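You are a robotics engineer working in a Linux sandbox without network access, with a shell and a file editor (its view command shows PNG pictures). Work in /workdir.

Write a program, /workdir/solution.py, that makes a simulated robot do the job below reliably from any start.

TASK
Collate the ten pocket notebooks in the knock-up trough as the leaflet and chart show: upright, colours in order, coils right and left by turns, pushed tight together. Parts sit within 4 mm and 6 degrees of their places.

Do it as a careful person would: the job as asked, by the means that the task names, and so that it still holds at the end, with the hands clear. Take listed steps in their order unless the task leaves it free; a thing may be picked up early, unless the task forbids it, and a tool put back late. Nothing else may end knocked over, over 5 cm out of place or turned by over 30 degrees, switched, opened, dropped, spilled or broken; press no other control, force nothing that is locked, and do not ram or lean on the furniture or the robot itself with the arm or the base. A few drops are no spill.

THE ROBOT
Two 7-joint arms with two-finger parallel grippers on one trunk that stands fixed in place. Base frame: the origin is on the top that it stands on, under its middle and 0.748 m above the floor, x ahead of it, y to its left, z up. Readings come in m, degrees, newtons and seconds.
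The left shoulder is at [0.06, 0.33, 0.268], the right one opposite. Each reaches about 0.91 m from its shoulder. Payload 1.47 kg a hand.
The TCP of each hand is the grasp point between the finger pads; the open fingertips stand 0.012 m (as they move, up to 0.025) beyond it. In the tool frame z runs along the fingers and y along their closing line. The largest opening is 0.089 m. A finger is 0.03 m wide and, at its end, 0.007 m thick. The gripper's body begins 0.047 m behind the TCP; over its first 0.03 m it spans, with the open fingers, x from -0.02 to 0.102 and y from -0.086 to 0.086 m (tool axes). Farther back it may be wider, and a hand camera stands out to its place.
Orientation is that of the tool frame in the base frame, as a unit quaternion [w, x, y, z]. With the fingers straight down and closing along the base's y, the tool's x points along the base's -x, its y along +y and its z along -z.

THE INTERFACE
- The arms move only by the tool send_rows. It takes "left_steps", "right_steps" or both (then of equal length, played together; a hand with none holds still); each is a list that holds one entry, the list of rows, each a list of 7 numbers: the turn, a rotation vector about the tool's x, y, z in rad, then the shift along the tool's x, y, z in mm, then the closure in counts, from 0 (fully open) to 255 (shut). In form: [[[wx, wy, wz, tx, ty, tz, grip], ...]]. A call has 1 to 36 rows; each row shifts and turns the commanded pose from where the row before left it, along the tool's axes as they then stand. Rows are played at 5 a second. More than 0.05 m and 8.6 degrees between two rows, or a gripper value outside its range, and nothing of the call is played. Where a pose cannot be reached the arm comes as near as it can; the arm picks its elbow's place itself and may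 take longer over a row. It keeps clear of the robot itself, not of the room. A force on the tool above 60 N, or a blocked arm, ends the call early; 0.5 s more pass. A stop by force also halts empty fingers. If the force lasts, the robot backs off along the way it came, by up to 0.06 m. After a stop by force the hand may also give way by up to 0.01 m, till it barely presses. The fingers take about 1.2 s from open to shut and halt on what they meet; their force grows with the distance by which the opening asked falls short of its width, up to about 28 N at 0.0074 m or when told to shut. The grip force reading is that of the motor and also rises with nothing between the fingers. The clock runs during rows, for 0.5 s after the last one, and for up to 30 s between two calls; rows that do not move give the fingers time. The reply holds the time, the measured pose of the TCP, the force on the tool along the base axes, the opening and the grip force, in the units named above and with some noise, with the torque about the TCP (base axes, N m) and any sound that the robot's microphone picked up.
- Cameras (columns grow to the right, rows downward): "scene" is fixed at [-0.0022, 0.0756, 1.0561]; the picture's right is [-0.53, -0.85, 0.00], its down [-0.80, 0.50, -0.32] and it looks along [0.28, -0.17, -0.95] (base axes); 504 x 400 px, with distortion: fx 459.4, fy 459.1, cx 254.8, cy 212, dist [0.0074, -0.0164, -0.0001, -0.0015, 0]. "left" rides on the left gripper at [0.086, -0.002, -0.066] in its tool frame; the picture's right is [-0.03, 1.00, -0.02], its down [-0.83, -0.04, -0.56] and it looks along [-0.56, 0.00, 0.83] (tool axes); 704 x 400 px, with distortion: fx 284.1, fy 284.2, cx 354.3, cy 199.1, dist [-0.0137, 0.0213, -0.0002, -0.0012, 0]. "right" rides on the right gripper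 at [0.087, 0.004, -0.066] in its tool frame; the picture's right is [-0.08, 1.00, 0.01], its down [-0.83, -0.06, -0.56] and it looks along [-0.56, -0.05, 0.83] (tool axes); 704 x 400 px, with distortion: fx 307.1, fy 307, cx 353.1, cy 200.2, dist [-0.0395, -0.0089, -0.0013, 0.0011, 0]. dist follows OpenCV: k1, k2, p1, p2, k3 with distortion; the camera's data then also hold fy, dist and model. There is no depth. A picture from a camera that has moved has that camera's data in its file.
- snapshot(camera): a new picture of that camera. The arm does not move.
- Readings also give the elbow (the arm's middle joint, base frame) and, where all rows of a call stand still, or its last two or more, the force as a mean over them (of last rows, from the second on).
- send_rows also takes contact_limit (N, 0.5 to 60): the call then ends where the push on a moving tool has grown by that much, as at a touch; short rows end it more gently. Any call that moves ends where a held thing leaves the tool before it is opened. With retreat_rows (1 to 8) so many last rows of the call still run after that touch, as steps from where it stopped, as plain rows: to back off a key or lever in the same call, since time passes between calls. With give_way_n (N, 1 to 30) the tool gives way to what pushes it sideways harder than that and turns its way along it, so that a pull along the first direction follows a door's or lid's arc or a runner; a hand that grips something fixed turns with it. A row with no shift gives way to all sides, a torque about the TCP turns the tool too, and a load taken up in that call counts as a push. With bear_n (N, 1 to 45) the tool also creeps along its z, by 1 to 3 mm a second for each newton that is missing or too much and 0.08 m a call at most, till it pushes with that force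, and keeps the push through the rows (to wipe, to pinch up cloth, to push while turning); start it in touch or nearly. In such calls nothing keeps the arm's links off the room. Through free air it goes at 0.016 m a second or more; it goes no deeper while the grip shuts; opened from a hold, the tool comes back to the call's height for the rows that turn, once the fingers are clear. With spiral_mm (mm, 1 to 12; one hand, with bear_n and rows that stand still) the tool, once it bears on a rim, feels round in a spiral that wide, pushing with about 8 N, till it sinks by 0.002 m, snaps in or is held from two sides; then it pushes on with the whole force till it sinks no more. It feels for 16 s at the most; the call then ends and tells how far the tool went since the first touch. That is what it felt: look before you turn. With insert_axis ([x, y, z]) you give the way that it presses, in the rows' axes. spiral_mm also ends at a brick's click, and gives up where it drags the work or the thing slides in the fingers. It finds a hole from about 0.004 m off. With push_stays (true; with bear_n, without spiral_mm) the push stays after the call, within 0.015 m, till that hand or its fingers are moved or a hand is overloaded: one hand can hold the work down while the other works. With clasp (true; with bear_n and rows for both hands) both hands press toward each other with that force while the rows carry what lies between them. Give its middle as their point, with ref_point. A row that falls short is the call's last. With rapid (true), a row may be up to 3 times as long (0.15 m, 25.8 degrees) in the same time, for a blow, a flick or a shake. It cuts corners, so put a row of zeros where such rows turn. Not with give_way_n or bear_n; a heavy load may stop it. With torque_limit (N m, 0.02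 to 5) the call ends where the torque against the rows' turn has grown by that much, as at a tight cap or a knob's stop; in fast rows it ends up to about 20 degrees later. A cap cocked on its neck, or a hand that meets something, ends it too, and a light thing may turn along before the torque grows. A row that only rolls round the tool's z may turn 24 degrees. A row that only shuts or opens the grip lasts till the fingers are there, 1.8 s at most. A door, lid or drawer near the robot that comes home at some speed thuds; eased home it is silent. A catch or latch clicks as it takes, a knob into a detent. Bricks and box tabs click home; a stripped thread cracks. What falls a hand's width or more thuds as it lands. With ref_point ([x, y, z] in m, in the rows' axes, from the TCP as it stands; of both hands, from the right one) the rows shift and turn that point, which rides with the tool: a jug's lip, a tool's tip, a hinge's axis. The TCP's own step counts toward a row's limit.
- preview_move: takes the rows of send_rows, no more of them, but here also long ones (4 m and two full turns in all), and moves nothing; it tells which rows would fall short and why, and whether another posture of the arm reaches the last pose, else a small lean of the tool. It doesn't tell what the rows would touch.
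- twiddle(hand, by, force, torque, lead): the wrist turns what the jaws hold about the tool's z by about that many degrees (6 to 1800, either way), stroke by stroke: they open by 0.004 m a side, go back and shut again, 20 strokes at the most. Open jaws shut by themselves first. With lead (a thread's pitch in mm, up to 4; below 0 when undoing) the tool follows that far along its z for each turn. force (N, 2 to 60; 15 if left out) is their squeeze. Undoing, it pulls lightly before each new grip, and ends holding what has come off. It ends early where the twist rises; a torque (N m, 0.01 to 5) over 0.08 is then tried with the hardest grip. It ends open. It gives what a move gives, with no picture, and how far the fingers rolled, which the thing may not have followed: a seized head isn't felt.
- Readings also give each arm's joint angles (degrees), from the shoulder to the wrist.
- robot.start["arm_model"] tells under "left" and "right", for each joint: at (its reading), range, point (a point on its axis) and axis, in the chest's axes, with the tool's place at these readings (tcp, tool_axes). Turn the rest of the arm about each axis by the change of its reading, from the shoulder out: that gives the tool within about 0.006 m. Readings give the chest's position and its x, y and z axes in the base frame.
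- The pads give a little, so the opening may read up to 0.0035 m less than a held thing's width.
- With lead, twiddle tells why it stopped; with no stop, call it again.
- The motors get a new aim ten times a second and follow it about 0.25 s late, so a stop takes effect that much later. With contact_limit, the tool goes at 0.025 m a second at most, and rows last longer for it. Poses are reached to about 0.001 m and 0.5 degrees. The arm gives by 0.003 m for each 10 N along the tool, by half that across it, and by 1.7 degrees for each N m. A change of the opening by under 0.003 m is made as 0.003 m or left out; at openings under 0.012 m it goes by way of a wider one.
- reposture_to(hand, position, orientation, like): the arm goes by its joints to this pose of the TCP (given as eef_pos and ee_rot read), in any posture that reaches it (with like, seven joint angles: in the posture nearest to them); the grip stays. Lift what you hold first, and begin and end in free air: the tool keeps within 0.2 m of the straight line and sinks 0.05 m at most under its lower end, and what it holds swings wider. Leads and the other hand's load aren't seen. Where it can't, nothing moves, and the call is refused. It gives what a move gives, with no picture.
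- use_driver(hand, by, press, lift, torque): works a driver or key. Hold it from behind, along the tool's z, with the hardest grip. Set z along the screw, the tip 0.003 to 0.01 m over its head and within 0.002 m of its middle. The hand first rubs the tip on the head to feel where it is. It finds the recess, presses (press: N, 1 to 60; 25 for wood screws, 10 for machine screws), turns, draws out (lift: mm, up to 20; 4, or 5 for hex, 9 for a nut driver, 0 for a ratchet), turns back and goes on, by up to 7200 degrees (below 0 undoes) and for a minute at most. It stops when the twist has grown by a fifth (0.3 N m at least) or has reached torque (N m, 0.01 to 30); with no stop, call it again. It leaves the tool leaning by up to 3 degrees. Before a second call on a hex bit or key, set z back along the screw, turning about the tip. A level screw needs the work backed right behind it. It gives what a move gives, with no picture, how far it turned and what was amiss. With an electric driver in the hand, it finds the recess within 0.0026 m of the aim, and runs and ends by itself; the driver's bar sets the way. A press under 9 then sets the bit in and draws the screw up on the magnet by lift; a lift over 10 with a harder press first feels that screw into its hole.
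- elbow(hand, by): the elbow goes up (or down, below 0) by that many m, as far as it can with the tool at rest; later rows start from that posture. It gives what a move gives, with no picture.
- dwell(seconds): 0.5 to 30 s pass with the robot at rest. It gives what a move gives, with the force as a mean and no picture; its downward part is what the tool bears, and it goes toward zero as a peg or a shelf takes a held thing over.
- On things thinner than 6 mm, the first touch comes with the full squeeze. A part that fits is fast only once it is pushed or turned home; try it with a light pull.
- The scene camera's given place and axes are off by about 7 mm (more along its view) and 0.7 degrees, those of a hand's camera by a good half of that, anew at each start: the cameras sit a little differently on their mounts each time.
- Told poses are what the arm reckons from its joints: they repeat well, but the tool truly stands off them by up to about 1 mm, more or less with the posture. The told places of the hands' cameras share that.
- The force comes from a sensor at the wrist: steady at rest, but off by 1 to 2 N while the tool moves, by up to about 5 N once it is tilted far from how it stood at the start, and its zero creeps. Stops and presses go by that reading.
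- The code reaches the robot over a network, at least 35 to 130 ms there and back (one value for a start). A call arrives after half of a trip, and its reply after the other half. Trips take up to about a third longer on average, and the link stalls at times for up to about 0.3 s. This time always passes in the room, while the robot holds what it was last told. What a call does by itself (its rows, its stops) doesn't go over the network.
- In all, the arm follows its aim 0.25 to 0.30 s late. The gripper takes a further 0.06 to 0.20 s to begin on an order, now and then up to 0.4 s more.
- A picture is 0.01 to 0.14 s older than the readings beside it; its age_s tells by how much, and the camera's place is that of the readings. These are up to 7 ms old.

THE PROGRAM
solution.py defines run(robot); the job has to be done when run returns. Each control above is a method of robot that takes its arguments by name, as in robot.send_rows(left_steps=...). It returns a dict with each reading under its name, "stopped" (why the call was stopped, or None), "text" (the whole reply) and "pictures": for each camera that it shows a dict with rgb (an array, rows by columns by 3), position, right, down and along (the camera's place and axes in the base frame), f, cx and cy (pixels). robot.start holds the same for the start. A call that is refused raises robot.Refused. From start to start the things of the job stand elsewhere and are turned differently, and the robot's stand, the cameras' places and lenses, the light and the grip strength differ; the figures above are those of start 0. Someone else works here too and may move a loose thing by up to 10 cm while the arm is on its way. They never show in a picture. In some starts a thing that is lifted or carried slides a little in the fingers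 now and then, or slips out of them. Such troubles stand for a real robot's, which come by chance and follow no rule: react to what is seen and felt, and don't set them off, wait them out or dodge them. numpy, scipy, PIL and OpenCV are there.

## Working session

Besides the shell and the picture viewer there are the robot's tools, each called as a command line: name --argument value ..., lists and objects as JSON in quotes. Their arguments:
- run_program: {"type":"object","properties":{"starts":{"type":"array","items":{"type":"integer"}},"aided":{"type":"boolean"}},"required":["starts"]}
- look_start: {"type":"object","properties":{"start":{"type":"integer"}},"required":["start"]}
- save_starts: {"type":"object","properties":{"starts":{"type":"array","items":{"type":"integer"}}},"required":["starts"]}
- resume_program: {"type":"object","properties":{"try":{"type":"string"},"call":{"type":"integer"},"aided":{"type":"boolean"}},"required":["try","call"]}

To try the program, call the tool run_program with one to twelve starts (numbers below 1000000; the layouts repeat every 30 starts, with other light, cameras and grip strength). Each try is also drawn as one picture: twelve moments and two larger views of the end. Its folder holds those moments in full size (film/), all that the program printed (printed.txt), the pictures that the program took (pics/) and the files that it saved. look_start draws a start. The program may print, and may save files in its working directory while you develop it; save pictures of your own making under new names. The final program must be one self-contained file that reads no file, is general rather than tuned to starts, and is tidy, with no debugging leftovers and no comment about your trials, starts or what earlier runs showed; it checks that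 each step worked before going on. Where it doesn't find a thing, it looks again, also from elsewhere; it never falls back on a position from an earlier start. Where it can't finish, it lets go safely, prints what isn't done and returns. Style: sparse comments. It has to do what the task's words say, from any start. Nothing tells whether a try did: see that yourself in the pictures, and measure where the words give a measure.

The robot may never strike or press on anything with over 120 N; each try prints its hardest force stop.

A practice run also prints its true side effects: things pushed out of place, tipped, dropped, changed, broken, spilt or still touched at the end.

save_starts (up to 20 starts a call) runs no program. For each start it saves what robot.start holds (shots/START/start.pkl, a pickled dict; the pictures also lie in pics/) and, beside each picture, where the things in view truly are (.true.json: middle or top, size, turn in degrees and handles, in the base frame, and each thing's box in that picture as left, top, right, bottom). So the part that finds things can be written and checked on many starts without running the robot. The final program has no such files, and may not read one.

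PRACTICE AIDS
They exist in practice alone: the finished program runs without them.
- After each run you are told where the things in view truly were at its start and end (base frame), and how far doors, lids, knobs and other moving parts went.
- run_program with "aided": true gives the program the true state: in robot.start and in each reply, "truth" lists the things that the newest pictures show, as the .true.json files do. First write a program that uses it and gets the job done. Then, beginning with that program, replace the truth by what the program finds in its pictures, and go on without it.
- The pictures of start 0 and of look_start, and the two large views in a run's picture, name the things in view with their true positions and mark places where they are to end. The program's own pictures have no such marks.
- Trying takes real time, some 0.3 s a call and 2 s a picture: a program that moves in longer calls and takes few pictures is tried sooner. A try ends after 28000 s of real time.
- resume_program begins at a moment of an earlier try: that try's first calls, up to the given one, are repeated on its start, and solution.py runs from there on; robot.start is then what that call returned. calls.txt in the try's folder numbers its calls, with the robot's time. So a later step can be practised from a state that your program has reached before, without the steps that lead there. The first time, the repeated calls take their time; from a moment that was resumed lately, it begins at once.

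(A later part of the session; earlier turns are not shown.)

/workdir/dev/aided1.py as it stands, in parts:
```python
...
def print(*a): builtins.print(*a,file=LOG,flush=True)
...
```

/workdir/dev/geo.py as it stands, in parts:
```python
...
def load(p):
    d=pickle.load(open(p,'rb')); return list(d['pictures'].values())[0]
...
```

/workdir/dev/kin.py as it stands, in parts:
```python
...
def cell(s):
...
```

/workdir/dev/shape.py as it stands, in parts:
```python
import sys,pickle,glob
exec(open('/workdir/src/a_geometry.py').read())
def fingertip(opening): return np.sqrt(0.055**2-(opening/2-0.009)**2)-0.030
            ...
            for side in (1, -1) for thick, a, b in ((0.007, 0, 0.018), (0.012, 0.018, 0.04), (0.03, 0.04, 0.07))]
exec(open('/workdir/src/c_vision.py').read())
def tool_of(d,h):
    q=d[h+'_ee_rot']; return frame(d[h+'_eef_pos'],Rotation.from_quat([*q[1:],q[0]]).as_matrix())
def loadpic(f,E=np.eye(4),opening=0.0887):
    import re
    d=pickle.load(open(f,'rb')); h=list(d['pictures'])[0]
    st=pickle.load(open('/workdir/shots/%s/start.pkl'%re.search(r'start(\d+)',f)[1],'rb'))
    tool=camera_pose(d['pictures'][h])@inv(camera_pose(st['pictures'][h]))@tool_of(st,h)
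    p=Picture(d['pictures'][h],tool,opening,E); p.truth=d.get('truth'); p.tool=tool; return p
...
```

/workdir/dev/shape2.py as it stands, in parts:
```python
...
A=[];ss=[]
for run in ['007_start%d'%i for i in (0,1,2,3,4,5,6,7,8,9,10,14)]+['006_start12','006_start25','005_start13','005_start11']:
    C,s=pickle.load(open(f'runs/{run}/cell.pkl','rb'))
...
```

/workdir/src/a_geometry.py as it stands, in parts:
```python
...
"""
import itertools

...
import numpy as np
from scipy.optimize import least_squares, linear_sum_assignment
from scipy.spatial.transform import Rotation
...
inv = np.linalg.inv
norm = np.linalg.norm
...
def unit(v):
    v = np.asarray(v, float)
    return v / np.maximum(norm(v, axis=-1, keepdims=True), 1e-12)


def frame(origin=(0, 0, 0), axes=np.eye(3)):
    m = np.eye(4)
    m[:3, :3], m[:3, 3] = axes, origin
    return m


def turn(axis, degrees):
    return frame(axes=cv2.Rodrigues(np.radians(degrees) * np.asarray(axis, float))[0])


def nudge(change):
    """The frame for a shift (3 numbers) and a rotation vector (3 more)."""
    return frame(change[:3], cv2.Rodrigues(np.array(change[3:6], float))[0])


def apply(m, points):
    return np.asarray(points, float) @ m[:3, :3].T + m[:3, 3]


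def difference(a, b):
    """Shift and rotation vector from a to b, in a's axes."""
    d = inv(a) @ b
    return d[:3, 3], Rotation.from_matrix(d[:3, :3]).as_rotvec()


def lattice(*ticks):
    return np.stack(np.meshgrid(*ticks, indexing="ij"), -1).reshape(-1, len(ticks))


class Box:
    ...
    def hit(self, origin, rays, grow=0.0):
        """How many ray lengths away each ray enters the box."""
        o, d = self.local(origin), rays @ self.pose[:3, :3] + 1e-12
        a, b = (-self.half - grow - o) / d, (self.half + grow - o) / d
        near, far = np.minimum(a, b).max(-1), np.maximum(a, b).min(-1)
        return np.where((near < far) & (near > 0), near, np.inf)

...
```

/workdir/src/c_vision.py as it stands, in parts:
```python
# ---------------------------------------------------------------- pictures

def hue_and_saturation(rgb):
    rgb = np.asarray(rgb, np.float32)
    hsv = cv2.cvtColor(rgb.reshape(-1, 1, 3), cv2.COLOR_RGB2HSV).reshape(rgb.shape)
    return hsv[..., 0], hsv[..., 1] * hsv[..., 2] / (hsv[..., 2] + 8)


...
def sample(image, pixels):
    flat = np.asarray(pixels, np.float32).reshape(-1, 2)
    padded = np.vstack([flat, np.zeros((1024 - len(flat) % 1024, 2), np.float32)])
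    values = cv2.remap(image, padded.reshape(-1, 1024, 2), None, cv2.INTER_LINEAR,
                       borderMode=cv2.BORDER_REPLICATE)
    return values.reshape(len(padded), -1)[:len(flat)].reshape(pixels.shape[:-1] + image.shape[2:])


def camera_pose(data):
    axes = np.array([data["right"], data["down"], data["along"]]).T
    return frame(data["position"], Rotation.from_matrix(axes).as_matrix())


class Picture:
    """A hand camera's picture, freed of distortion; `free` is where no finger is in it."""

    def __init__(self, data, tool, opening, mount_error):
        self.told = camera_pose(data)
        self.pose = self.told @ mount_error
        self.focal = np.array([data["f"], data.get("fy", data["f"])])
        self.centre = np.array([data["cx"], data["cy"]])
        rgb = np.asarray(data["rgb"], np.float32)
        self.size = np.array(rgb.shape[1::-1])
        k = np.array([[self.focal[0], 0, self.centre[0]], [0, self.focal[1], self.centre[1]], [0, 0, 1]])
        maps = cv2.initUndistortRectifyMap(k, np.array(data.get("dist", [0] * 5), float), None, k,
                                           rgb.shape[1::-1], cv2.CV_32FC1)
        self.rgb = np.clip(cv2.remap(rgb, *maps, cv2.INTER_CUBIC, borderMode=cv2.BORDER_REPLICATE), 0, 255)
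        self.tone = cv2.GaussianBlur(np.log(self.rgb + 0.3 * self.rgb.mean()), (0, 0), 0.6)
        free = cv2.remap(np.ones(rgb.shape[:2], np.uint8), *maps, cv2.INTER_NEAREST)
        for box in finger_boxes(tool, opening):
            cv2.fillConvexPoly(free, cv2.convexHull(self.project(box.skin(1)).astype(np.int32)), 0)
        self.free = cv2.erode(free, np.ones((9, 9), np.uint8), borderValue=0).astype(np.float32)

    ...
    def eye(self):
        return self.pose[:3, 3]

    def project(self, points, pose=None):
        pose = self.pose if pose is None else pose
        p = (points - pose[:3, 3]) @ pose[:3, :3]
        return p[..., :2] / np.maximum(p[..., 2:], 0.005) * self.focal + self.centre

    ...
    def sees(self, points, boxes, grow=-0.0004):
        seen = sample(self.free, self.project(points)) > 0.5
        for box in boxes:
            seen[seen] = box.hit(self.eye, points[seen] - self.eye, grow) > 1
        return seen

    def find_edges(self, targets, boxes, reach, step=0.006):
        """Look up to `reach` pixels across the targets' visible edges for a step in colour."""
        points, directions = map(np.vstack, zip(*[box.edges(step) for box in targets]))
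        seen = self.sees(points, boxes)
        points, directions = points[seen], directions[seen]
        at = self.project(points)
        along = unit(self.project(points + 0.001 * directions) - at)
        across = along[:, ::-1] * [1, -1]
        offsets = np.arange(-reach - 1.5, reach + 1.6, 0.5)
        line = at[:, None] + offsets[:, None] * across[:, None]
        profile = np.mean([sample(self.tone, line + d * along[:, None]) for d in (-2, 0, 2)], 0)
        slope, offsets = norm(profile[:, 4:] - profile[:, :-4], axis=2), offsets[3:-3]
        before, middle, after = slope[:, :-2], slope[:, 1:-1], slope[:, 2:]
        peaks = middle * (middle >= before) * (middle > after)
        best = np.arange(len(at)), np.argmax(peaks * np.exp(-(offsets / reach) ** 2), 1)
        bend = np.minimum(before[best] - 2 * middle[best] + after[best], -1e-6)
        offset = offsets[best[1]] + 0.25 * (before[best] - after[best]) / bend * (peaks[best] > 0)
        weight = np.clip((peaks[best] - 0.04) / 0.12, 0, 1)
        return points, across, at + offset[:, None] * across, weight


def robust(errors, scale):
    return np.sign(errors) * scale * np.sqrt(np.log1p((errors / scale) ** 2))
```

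View /workdir/v/a.jpg

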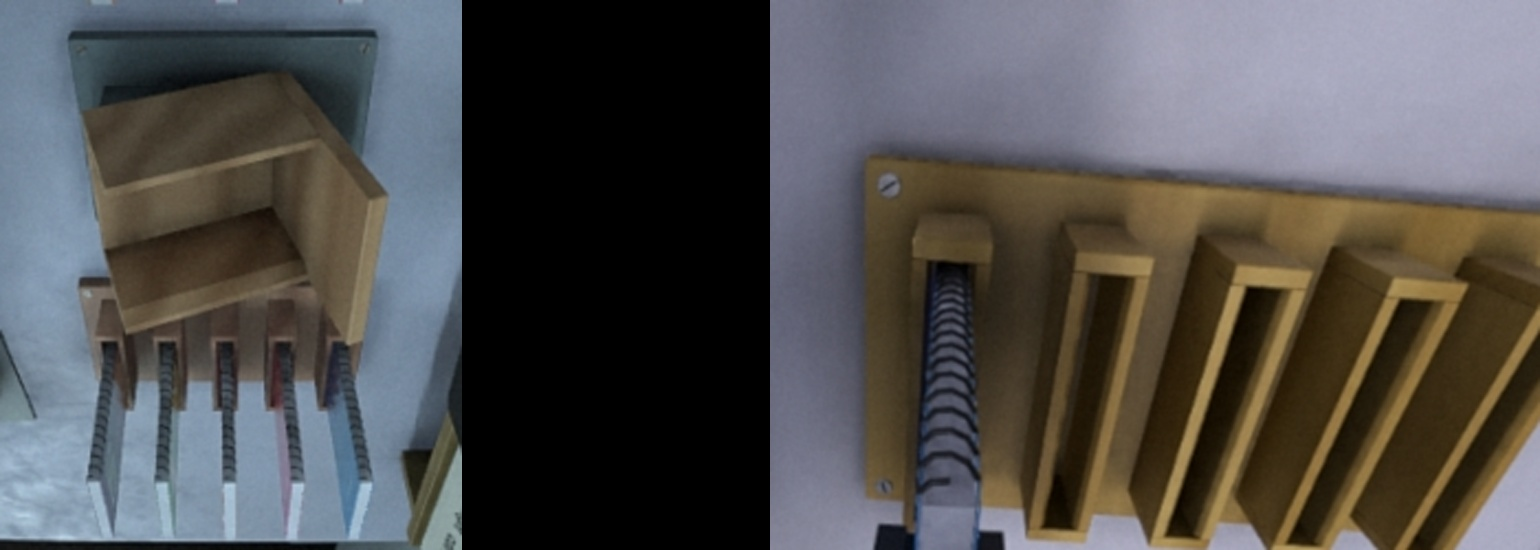

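```bash
cd /workdir; cat > src/b_world.py <<'E'
# ---------------------------------------------------------------- shapes

RACK_Y = 0.2
TROUGH_TILT = 20.0
CHART_TILT = 35.5
WOOD, COVER = "wood", "cover"


class Bench:
    """The fixtures and the room. Sizes are in mm at scale 1; pose and scale are measured."""

    def __init__(self, pose, scale):
        self.pose, self.scale = pose, scale
        self.mm = mm = scale / 1000
        self.thick, self.wide, self.high = 8 * mm, 79.4 * mm, 124 * mm
        self.trough = pose @ frame((27.6 * mm, 0, 12.8 * mm)) @ turn(Y, TROUGH_TILT)
        self.slots = []
        self.fixtures = [self.box("steel", pose, (-86.5, 83.5), (-70, 70), (-10, -4)),
                         self.box(WOOD, self.trough, (0, 10), (-51.1, 51.1), (-10, 97.7)),
                         self.box(WOOD, self.trough, (-104.2, 0), (-41.2, 41.2), (-10, 0))]
        for side in (1, -1):
            rack = pose @ frame((0, side * RACK_Y, 0))
            self.fixtures += [self.box(WOOD, self.trough, (-104.2, 0), (side * 46.2, side * 51.1), (-10, 52.3)),
                              self.box(WOOD, self.trough, (-104.2, 0), (side * 41.2, side * 48), (0, 44)),
                              self.box(WOOD, rack, (-104, 104), (-60, 60), (-10, 0))]
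            for x in range(-80, 81, 40):
                self.fixtures.append(self.box(WOOD, rack, (x - 8, x + 8), (-45.6, 45.6), (0, 31)))
                self.slots.append(rack @ frame((x * mm, 0, self.high / 2)))
        boards = pose @ frame((0.165, 0, 0.062)) @ turn(Y, CHART_TILT)
        self.room = [self.box("steel", pose, (-62, 25), (-42, 42), (-4, 8)),
                     self.box("steel", pose, (-62, -25), (-42, 42), (8, 28)),
                     Box("table", pose, (-1, 1), (-1, 1), (-0.1, -10 * mm)),
                     Box("boards", pose, (0.155, 0.4), (-0.44, 0.44), (0.04, 0.075)),
                     Box("boards", boards, (0, 0.03), (-0.43, 0.43), (0.015, 0.36)),
                     Box("wall", pose, (0.41, 0.6), (-2, 2), (-1, 2)),
                     Box("wall", pose, (-2, 2), (0.595, 0.8), (-1, 2))]
        self.room += [Box("boards", pose, (0.165, 0.4), (y - 0.012, y + 0.012), (-0.01, 0.04))
                      for y in (-0.42, 0, 0.42)]

    def box(self, kind, pose, *limits):
        return Box(kind, pose, *np.multiply(limits, self.mm))

    def notebook(self, pose):
        """The block of pages with its covers, and the coil."""
        return [self.box(COVER, pose, (-4, 4), (-39.7, 36.3), (-62, 62)),
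                self.box("coil", pose, (-3, 3), (36.3, 39.5), (-60, 60))]

    def place(self, index, coil_side, lean=0.0, gap=0.0):
        """A notebook's place in the pack; with `lean`, tipped forward on its front foot."""
        foot = self.trough @ frame((-(index + 1) * self.thick - gap, 0, 0))
        return foot @ turn(Y, -lean) @ frame((self.thick / 2, 0, self.high / 2)) @ turn(Z, 90 - 90 * coil_side)


def fingertip(opening):
    """How far the fingertips stand beyond the TCP."""
    return np.sqrt(0.055 ** 2 - (opening / 2 - 0.009) ** 2) - 0.030


def finger_boxes(tool, opening):
    tip, y = fingertip(opening), opening / 2
    return [Box("robot", tool, (-0.015, 0.015), (side * y, side * (y + thick)), (tip - a, tip - b))
            for side in (1, -1) for thick, a, b in ((0.007, 0, 0.018), (0.011, 0.018, 0.04), (0.026, 0.04, 0.07))]


E
python3 - <<'E'
s=open('src/c_vision.py').read()
s=s.replace('''    def __init__(self, data, tool, opening, mount_error):''','''    def __init__(self, data, tool, opening, mount_error, white):''')
s=s.replace('''        self.rgb = np.clip(cv2.remap(rgb, *maps, cv2.INTER_CUBIC, borderMode=cv2.BORDER_REPLICATE), 0, 255)
''','''        rgb = np.clip(cv2.remap(rgb, *maps, cv2.INTER_CUBIC, borderMode=cv2.BORDER_REPLICATE), 0, 255)
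        self.rgb = rgb / np.float32(white)
        self.hue, self.saturation = hue_and_saturation(cv2.GaussianBlur(self.rgb, (0, 0), 0.7))
''')
s=s.replace('''class Picture:''','''def white_of(data):
    """The colour cast: the mean colour of the greyest of the well-lit pixels."""
    rgb = cv2.blur(np.asarray(data["rgb"], np.float32), (5, 5))[::4, ::4].reshape(-1, 3)
    rgb = rgb[rgb.min(1) >= np.percentile(rgb.min(1), 60)]
    return np.median(rgb / rgb.mean(1, keepdims=True), 0)


class Picture:''').replace("the mean colour of the greyest of the well-lit pixels","the usual colour of the palest pixels")
a=s.index("    def find_edges"); b=s.index("def robust")
s=s[:a]+'''    def cast(self, pixels, boxes):
        """For each pixel: the distance to the nearest box, its index and whether it is coloured there."""
        rays = self.rays(pixels)
        depths = np.array([box.hit(self.eye, rays) for box in boxes])
        depth, index = np.minimum(depths.min(0), 9), depths.argmin(0)
        coloured = np.zeros(len(pixels))
        for i, box in enumerate(boxes):
            mine = (index == i) & (depth < 9)
            if box.kind == WOOD:
                coloured[mine] = 1
            elif box.kind == COVER:
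                spots = box.local(self.eye + rays[mine] * depth[mine, None])
                coloured[mine] = np.abs(spots[:, 0]) > box.half[0] - 1e-6
        return depth, index, coloured

    def find_edges(self, targets, boxes, reach, step=0.007):
        """Look up to `reach` pixels across the targets' visible edges for where they show.

        A wide search takes only borders of coloured against grey, the right way round.
        """
        points, directions = map(np.vstack, zip(*[box.edges(step) for box in targets]))
        chosen = np.flatnonzero(self.sees(points, boxes))
        at = self.project(points[chosen])
        along = unit(self.project(points[chosen] + 0.001 * directions[chosen]) - at)
        across = along[:, ::-1] * [1, -1]
        contrast = self.cast(at + 0.7 * across, boxes)[2] - self.cast(at - 0.7 * across, boxes)[2]
        offsets = np.arange(-reach - 1.5, reach + 1.6, 0.5)
        line = at[:, None] + offsets[:, None] * across[:, None]

        def slopes(image):
            profile = np.mean([sample(image, line + d * along[:, None]) for d in (-2, 0, 2)], 0)
            return profile[:, 4:] - profile[:, :-4]

        slope = np.maximum(1.5 * contrast[:, None] * slopes(np.minimum(self.saturation, 0.6)), 0)
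        if reach <= 3:
            slope = norm(slopes(self.tone), axis=2) * np.where(contrast[:, None], np.minimum(slope / 0.05, 1), 0.6)
        before, middle, after, offsets = slope[:, :-2], slope[:, 1:-1], slope[:, 2:], offsets[3:-3]
        peaks = middle * (middle >= before) * (middle > after)
        best = np.arange(len(at)), np.argmax(peaks * np.exp(-(offsets / reach) ** 2), 1)
        bend = np.minimum(before[best] - 2 * middle[best] + after[best], -1e-6)
        offset = offsets[best[1]] + 0.25 * (before[best] - after[best]) / bend * (peaks[best] > 0)
        weight = np.clip((peaks[best] - 0.04) / 0.12, 0, 1)
        return Edges(points[chosen], across, at + offset[:, None] * across, offset, weight, contrast != 0)


'''+s[b:]
s=s.replace('''def hue_and_saturation''','''Edges = collections.namedtuple("Edges", "points across pixels offset weight border")


def hue_and_saturation''',1)
a=s.index("def robust")
s=s[:a]+'''def edge_errors(edges, pixels, reach):
    errors = np.sum((pixels - edges.pixels) * edges.across, 1) * 3 / reach
    return np.sign(errors) * np.sqrt(edges.weight * np.log1p(errors ** 2))


def support(found, within=1.5):
    """The share of the coloured borders that show where they should."""
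    hits = np.concatenate([((e.weight > 0.3) & (np.abs(e.offset) < within))[e.border] for e in found])
    return hits.sum() / max(len(hits), 12)


# ---------------------------------------------------------------- finding the bench

def guess_benches(picture, count=3):
    """Likely bench poses: three coloured patches in a row on a grey top."""
    ys = (-RACK_Y, 0, RACK_Y)
    inside = np.vstack([lattice(np.linspace(-1, 1, 7) * (0.085 if y else 0.06), (y - 0.03, y, y + 0.03), [0.04])
                        for y in ys])
    outside = np.vstack([lattice((-0.135, 0.135), np.linspace(-0.26, 0.26, 14), [0]),
                         lattice(np.linspace(-0.1, 0.1, 7), (-0.33, -0.1, 0.1, 0.33), [0])])
    colour = cv2.GaussianBlur(np.clip(picture.saturation * 4 - 0.8, 0, 1), (0, 0), 3)
    colour = np.where(picture.free > 0, colour, 0.4).astype(np.float32)
    origins = lattice(np.arange(0.1, 0.6, 0.008), np.arange(-0.35, 0.3, 0.008), [0.005])
    guesses = []
    for yaw in np.arange(-60, 61, 2.5):
        on, off = [sample(colour, picture.project(origins[:, None] + apply(turn(Z, yaw), p))).mean(1)
                   for p in (inside, outside)]
        best = np.argmax(on - off)
        guesses.append((on[best] - off[best], frame(origins[best]) @ turn(Z, yaw)))
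    return [Bench(pose, 1.0) for _, pose in sorted(guesses, key=lambda g: -g[0])[:count]]


def fit_bench(pictures, bench, mount_error, reaches, coil_sides=(1,) * 10):
    """Fit the bench's pose and scale and the error of the camera's mount to the edges."""
    for reach in reaches:
        books = [bench.notebook(slot @ turn(Z, 90 - 90 * side)) for slot, side in zip(bench.slots, coil_sides)]
        boxes = bench.fixtures + sum(books, []) + bench.room
        found = []
        for picture in pictures:
            picture.pose = picture.told @ mount_error
            found += [(picture, picture.find_edges(bench.fixtures, boxes, reach)),
                      (picture, picture.find_edges([book[0] for book in books], boxes, reach, 0.018))]
        local = [apply(inv(bench.pose), edges.points) for _, edges in found]
        anchors = [np.round(points[:, 1:2] / RACK_Y) * RACK_Y * Y for points in local]
        shift, spin = difference(np.eye(4), mount_error)

        def moved(x):
            return bench.pose @ nudge([*x[:3], 0, 0, x[3]]), bench.scale * (1 + x[4]), nudge(x[5:])

        def errors(x):
            pose, scale, mount = moved(x)
            misses = [edge_errors(edges, picture.project(apply(pose, points + x[4] * (points - anchor)),
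                                                         picture.told @ mount), reach)
                      for (picture, edges), points, anchor in zip(found, local, anchors)]
            return np.concatenate(misses + [x[5:] / 0.002, [(pose[2, 3] - 0.005) / 0.005, (scale - 1) / 0.05]])

        start = np.concatenate([np.zeros(5), shift, spin])
        pose, scale, mount_error = moved(least_squares(errors, start, x_scale=0.001, max_nfev=8, method="trf").x)
        bench = Bench(pose, scale)
    return bench, mount_error, support([edges for _, edges in found[::2]])


E_END
'''.replace("E_END\n","")
open('src/c_vision.py','w').write(s)
s=open('src/a_geometry.py').read()
s=s.replace("import itertools","import collections\nimport itertools")
s=s.replace('''def lattice(''','''def minimise(errors, start, rounds=4):
    """A few Gauss-Newton steps."""
    x = np.array(start, float)
    for _ in range(rounds):
        e = errors(x)
        slopes = np.array([(errors(x + d) - e) / 1e-6 for d in np.eye(len(x)) * 1e-6]).T
        x -= np.linalg.lstsq(slopes, e, rcond=None)[0]
    return x


def lattice(''').replace("import least_squares, linear_sum","import linear_sum")
open('src/a_geometry.py','w').write(s)
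s=open('src/c_vision.py').read()
s=s.replace('''least_squares(errors, start, x_scale=0.001, max_nfev=8, method="trf").x''','''minimise(errors, start)''')
open('src/c_vision.py','w').write(s)
E
python3 - <<'E'
# robust Gauss-Newton: reweight instead of transforming the errors
s=open('/workdir/src/a_geometry.py').read()
a=s.index("def minimise"); b=s.index("def lattice")
s=s[:a]+s[b:]
open('/workdir/src/a_geometry.py','w').write(s)
s=open('/workdir/src/c_vision.py').read()
a=s.index("def edge_errors"); b=s.index("def support")
s=s[:a]+'''def align(found, project, prior, start, reach):
    """The x that lays `project(x)` on the edges found and keeps `prior(x)` small."""
    pixels, across, weight = [np.concatenate([getattr(e, name) for e in found])
                              for name in ("pixels", "across", "weight")]

    def errors(x):
        return np.concatenate([np.sum((np.vstack(project(x)) - pixels) * across, 1) * 3 / reach, prior(x)])

    x = np.array(start, float)
    for _ in range(5):
        e = errors(x)
        trust = np.ones(len(e))
        trust[:len(weight)] = np.sqrt(weight / (1 + e[:len(weight)] ** 2))
        slopes = np.array([(errors(x + d) - e) / 1e-6 for d in np.eye(len(x)) * 1e-6])
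        x -= np.linalg.lstsq((slopes * trust).T, e * trust, rcond=None)[0]
    return x


'''+s[b:]
a=s.index("        def errors(x):\n            pose, scale"); b=s.index("        bench = Bench(pose, scale)")
s=s[:a]+'''        def project(x):
            pose, _, mount = moved(x)
            return [picture.project(apply(pose, points + x[4] * (points - anchor)), picture.told @ mount)
                    for (picture, _), points, anchor in zip(found, local, anchors)]

        def prior(x):
            pose, scale, _ = moved(x)
            return [*x[5:] / 0.002, (pose[2, 3] - 0.005) / 0.005, (scale - 1) / 0.05]

        start = [0, 0, 0, 0, 0, *shift, *spin]
        pose, scale, mount_error = moved(align([edges for _, edges in found], project, prior, start, reach))
'''+s[b:]
open('/workdir/src/c_vision.py','w').write(s)
E
cat > dev/lib.py <<'E'
import sys,pickle,glob,re,os
os.environ['OMP_NUM_THREADS']=os.environ['OPENBLAS_NUM_THREADS']='1'
sys.path.insert(0,'/workdir'); from mont import mont
for f in sorted(glob.glob('/workdir/src/*.py')): exec(compile(open(f).read(),f,'exec'))
np.set_printoptions(suppress=True,precision=1,linewidth=200)
def tool_of(d,h):
    q=d[h+'_ee_rot']; return frame(d[h+'_eef_pos'],Rotation.from_quat([*q[1:],q[0]]).as_matrix())
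def loadpic(f,E=np.eye(4),opening=0.0887):
    d=pickle.load(open(f,'rb')); h=list(d['pictures'])[0]
    st=pickle.load(open('/workdir/shots/%s/start.pkl'%re.search(r'start(\d+)',f)[1],'rb'))
    tool=camera_pose(d['pictures'][h])@inv(camera_pose(st['pictures'][h]))@tool_of(st,h)
    w=white_of(pickle.load(open(os.path.dirname(f)+f'/{h}0.pkl','rb'))['pictures'][h])
    p=Picture(d['pictures'][h],tool,opening,E,w); p.truth=d.get('truth'); p.tool=tool; return p
def draw(p,boxes,occl=None,sc=2,col=(0,255,0),im=None):
    if im is None:
        im=cv2.resize(np.clip(p.rgb[...,::-1]*(0.6+0.4*p.free[...,None]),0,255).astype(np.uint8),None,fx=sc,fy=sc,interpolation=cv2.INTER_CUBIC)
    for b in boxes:
        pts,_=b.edges(0.003); pts=pts[p.sees(pts,occl or boxes)]
        for q in (p.project(pts)+.5)*sc-.5: cv2.circle(im,tuple(np.round(q).astype(int)),0 if sc<2 else 1,col,-1)
    return im
RUNS=['007_start%d'%i for i in (0,1,2,3,4,5,6,7,8,9,10,14)]+['006_start12','006_start25','005_start13','005_start11']
E
cat > dev/t1.py <<'E'
from lib import *
import time
out={}
for run in RUNS:
    C,s=pickle.load(open(f'runs/{run}/cell.pkl','rb'))
    pics=[loadpic(f'runs/{run}/right{i}.pkl') for i in range(6)]
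    t0=time.time()
    g=guess_benches(pics[0])
    def err(b): d=difference(C,b.pose); return np.array([*d[0]*1000,d[1][2]*1000,(b.scale-s)*1000])
    b,E,q=max([fit_bench(pics[:1],b,np.eye(4),(12,10,8,6,4,4)) for b in g],key=lambda r:r[2])
    b2,E,q2=fit_bench(pics,b,np.eye(4),(12,8,6,4,4,3,2,2))
    print(run,err(g[0])[[0,1,3]],err(b),round(q,2),'|',err(b2),round(q2,2),np.concatenate(difference(np.eye(4),E))*1000,round(time.time()-t0,1))
    out[run]=(b2.pose,b2.scale,E)
pickle.dump(out,open('dev/fits.pkl','wb'))
E
python3 dev/t1.py
```

```text
007_start0 [ 17.5 -21.9  70.1] [ 6.3 -1.1 -1.2  4.9 -2.1] 0.79 | [ 0.9  0.5  0.2  0.5 -2.2] 0.83 [ 2.4 -1.3 -4.7 -2.3 -0.4  5.2] 3.2
007_start1 [  6.   17.  -65.3] [-5.1  3.2  1.   3.1 -2.8] 0.86 | [ 0.3 -0.4  1.   3.8 -3.4] 0.87 [-6.2  4.1  2.4 -4.1  4.3 -0.8] 3.1
007_start2 [ 12.4  14.9 -95.4] [ 12.1   3.4   0.4 -71.1   0.9] 0.29 | [-0.1  0.5  1.5 -1.2 -1.7] 0.85 [-4.4 -2.1 -0.4 -6.2  4.9 -9.8] 3.1
007_start3 [  9.8  16.7 -28.2] [ 0.7 -0.7 -0.4  4.6 -2.4] 0.74 | [ 0.1  0.2  0.9  1.2 -0.8] 0.85 [ 1.4  1.9 -2.7 -0.3 -1.9  2.9] 3.2
007_start4 [17.9  8.2 -6.7] [-3.5 -2.7  9.6  0.2  1.5] 0.66 | [ 0.5 -0.2  0.5 -0.5 -1.8] 0.83 [ 3.5  0.  10.4 -3.1  1.2  1.4] 3.3
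007_start5 [18.7 20.4 49.2] [-0.4  1.6 -0.1  4.  -2.7] 0.84 | [-0.5 -0.7  2.4 -3.7 -4.9] 0.76 [ 0.3  0.5 -2.7  2.6 -8.1  5.3] 3.2
007_start6 [ 8.6 10.7  7.6] [ 2.  -4.2  6.6  4.1 -7. ] 0.76 | [ 0.3  0.2  1.3  1.5 -4. ] 0.82 [ 4.5 -2.3  3.8 -2.8 -1.6  1.3] 3.2
007_start7 [22.7  9.   9.5] [-3.6 -0.7 -3.9  7.6  0.3] 0.84 | [-1.5  0.2  1.5 -0.4 -6.1] 0.66 [ 3.8  2.7 -6.  -4.5 -6.5  5.3] 3.2
007_start8 [ 21.1 -21.7  63.5] [-0.4 -6.5  7.5 -3.2 -6.3] 0.79 | [-0.2 -0.1  2.2 -2.  -2. ] 0.83 [ 6.1  0.5  5.   1.8  1.6 -0.6] 3.1
007_start9 [1.1 1.5 0.5] [ 1.1 -2.1 -3.3  6.2 -4.4] 0.81 | [-0.2  0.2  1.1 -1.1 -2.6] 0.64 [ 0.7 -1.7 -6.  -4.1  0.9  8.8] 3.3
007_start10 [17.4 11.3 13.6] [-3.8 -0.3  1.5 -2.  -1.4] 0.87 | [ 0.1  1.1  0.9 -2.7 -2.8] 0.69 [ 0.1  1.4  2.5 -1.7 -1.5  0.2] 3.3
007_start14 [  24.8   10.6 -119.4] [37.8 -4.5  0.1 -0.3 -9.7] 0.42 | [39.4 -0.9 -1.  -1.1 -5.4] 0.43 [ 4.3 -0.8  1.1  5.7 -0.7  2.3] 3.2
006_start12 [ 25.4 -16.6  10.4] [ 0.5 -0.5  0.1  3.7 -4.4] 0.81 | [ 1.5 -1.  -1.6 13.2 -6.2] 0.73 [-1.2 -0.5  0.5  0.3  4.2 -6. ] 3.2
006_start25 [  21.7    7.  -155. ] [ 42.7   1.5   3.1  -6.5 -12.2] 0.42 | [41.7  0.4  1.6  0.1 -4.3] 0.35 [ 0.1 -0.7  0.7  1.  -1.6 -4.9] 3.1
005_start13 [ 7.9 20.8 -3.1] [ 0.4  1.8  3.5 -3.1 -7.5] 0.79 | [ 0.1  0.1  0.2 -1.2 -1.1] 0.68 [ 0.4 -5.   2.4 -1.9 -7.2 -5.1] 3.3
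005_start11 [ 11.8 -20.4  46.9] [  3.   -6.6  -4.5 -18.    1.6] 0.88 | [ 1.   0.2  0.5 -4.7 -1.6] 0.88 [ 5.1 -1.3 -6.9 -8.5  4.8 -9.2] 3.1
```

```bash
cd /workdir; ls; ls src dev runs; cat src/a_geometry.py src/b_world.py
```

```text
dev
mont.py
pics
runs
shots
solution.py
src
start0
v
dev:
aided1.py
base0.py
base1.py
fits.pkl
geo.py
kin.py
lib.py
shape.py
shape2.py
shape3.py
t1.py

runs:
002_start1
004_start24
005_start0
005_start11
005_start13
005_start25
006_start12
006_start25
007_start0
007_start1
007_start10
007_start14
007_start2
007_start3
007_start4
007_start5
007_start6
007_start7
007_start8
007_start9

src:
a_geometry.py
b_world.py
c_vision.py
"""Collate ten pocket notebooks in the knock-up trough, in the order of the chart.

Frames (metres, 4x4 matrices):
  bench     midway between the racks, level with their plates; x to the boards, y left, z up
  trough    where floor and back board meet; x into the board, z up along it
  notebook  its middle; x from front cover to back cover, y to the coil, z to its head
"""
import collections
import itertools

import cv2
import numpy as np
from scipy.optimize import linear_sum_assignment
from scipy.spatial.transform import Rotation

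X, Y, Z = np.eye(3)
inv = np.linalg.inv
norm = np.linalg.norm


# ---------------------------------------------------------------- geometry

def unit(v):
    v = np.asarray(v, float)
    return v / np.maximum(norm(v, axis=-1, keepdims=True), 1e-12)


def frame(origin=(0, 0, 0), axes=np.eye(3)):
    m = np.eye(4)
    m[:3, :3], m[:3, 3] = axes, origin
    return m


def turn(axis, degrees):
    return frame(axes=cv2.Rodrigues(np.radians(degrees) * np.asarray(axis, float))[0])


def nudge(change):
    """The frame for a shift (3 numbers) and a rotation vector (3 more)."""
    return frame(change[:3], cv2.Rodrigues(np.array(change[3:6], float))[0])


def apply(m, points):
    return np.asarray(points, float) @ m[:3, :3].T + m[:3, 3]


def difference(a, b):
    """Shift and rotation vector from a to b, in a's axes."""
    d = inv(a) @ b
    return d[:3, 3], Rotation.from_matrix(d[:3, :3]).as_rotvec()


def lattice(*ticks):
    return np.stack(np.meshgrid(*ticks, indexing="ij"), -1).reshape(-1, len(ticks))


class Box:
    def __init__(self, kind, pose, xs, ys, zs):
        limits = np.sort(np.array([xs, ys, zs], float))
        self.kind = kind
        self.pose = pose @ frame(limits.mean(1))
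        self.half = (limits[:, 1] - limits[:, 0]) / 2

    def local(self, points):
        return (points - self.pose[:3, 3]) @ self.pose[:3, :3]

    def distance(self, points):
        d = np.abs(self.local(points)) - self.half
        return norm(np.maximum(d, 0), axis=-1) + np.minimum(d.max(-1), 0)

    def hit(self, origin, rays, grow=0.0):
        """How many ray lengths away each ray enters the box."""
        o, d = self.local(origin), rays @ self.pose[:3, :3] + 1e-12
        a, b = (-self.half - grow - o) / d, (self.half + grow - o) / d
        near, far = np.minimum(a, b).max(-1), np.maximum(a, b).min(-1)
        return np.where((near < far) & (near > 0), near, np.inf)

    def edges(self, step):
        """Points along the twelve edges, and each one's direction."""
        points, directions = [], []
        for axis in range(3):
            n = max(1, round(2 * self.half[axis] / step))
            ticks = [(-1, 1)] * 3
            ticks[axis] = (np.arange(n) + 0.5) * 2 / n - 1
            points.append(lattice(*ticks) * self.half)
            directions.append(np.tile(self.pose[:3, axis], (4 * n, 1)))
        return apply(self.pose, np.vstack(points)), np.vstack(directions)

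    def skin(self, step):
        points = lattice(*[np.linspace(-1, 1, int(2 * h / step) + 2) for h in self.half])
        return apply(self.pose, points[np.abs(points).max(1) == 1] * self.half)


def clearance(points, boxes, radii=0.0):
    """The least distance from the balls to the boxes; exact up to 0.05 m."""
    middle = points.mean(0)
    spread = np.max(norm(points - middle, axis=1) + radii) + 0.05
    return min([np.min(box.distance(points) - radii) for box in boxes
                if box.distance(middle) < spread] + [0.05])


# ---------------------------------------------------------------- shapes

RACK_Y = 0.2
TROUGH_TILT = 20.0
CHART_TILT = 35.5
WOOD, COVER = "wood", "cover"


class Bench:
    """The fixtures and the room. Sizes are in mm at scale 1; pose and scale are measured."""

    def __init__(self, pose, scale):
        self.pose, self.scale = pose, scale
        self.mm = mm = scale / 1000
        self.thick, self.wide, self.high = 8 * mm, 79.4 * mm, 124 * mm
        self.trough = pose @ frame((27.6 * mm, 0, 12.8 * mm)) @ turn(Y, TROUGH_TILT)
        self.slots = []
        self.fixtures = [self.box("steel", pose, (-86.5, 83.5), (-70, 70), (-10, -4)),
                         self.box(WOOD, self.trough, (0, 10), (-51.1, 51.1), (-10, 97.7)),
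                         self.box(WOOD, self.trough, (-104.2, 0), (-41.2, 41.2), (-10, 0))]
        for side in (1, -1):
            rack = pose @ frame((0, side * RACK_Y, 0))
            self.fixtures += [self.box(WOOD, self.trough, (-104.2, 0), (side * 46.2, side * 51.1), (-10, 52.3)),
                              self.box(WOOD, self.trough, (-104.2, 0), (side * 41.2, side * 48), (0, 44)),
                              self.box(WOOD, rack, (-104, 104), (-60, 60), (-10, 0))]
            for x in range(-80, 81, 40):
                self.fixtures.append(self.box(WOOD, rack, (x - 8, x + 8), (-45.6, 45.6), (0, 31)))
                self.slots.append(rack @ frame((x * mm, 0, self.high / 2)))
        boards = pose @ frame((0.165, 0, 0.062)) @ turn(Y, CHART_TILT)
        self.room = [self.box("steel", pose, (-62, 25), (-42, 42), (-4, 8)),
                     self.box("steel", pose, (-62, -25), (-42, 42), (8, 28)),
                     Box("table", pose, (-1, 1), (-1, 1), (-0.1, -10 * mm)),
                     Box("boards", pose, (0.155, 0.4), (-0.44, 0.44), (0.04, 0.075)),
                     Box("boards", boards, (0, 0.03), (-0.43, 0.43), (0.015, 0.36)),
                     Box("wall", pose, (0.41, 0.6), (-2, 2), (-1, 2)),
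                     Box("wall", pose, (-2, 2), (0.595, 0.8), (-1, 2))]
        self.room += [Box("boards", pose, (0.165, 0.4), (y - 0.012, y + 0.012), (-0.01, 0.04))
                      for y in (-0.42, 0, 0.42)]

    def box(self, kind, pose, *limits):
        return Box(kind, pose, *np.multiply(limits, self.mm))

    def notebook(self, pose):
        """The block of pages with its covers, and the coil."""
        return [self.box(COVER, pose, (-4, 4), (-39.7, 36.3), (-62, 62)),
                self.box("coil", pose, (-3, 3), (36.3, 39.5), (-60, 60))]

    def place(self, index, coil_side, lean=0.0, gap=0.0):
        """A notebook's place in the pack; with `lean`, tipped forward on its front foot."""
        foot = self.trough @ frame((-(index + 1) * self.thick - gap, 0, 0))
        return foot @ turn(Y, -lean) @ frame((self.thick / 2, 0, self.high / 2)) @ turn(Z, 90 - 90 * coil_side)


def fingertip(opening):
    """How far the fingertips stand beyond the TCP."""
    return np.sqrt(0.055 ** 2 - (opening / 2 - 0.009) ** 2) - 0.030


def finger_boxes(tool, opening):
    tip, y = fingertip(opening), opening / 2
    return [Box("robot", tool, (-0.015, 0.015), (side * y, side * (y + thick)), (tip - a, tip - b))
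            for side in (1, -1) for thick, a, b in ((0.007, 0, 0.018), (0.011, 0.018, 0.04), (0.026, 0.04, 0.07))]
```

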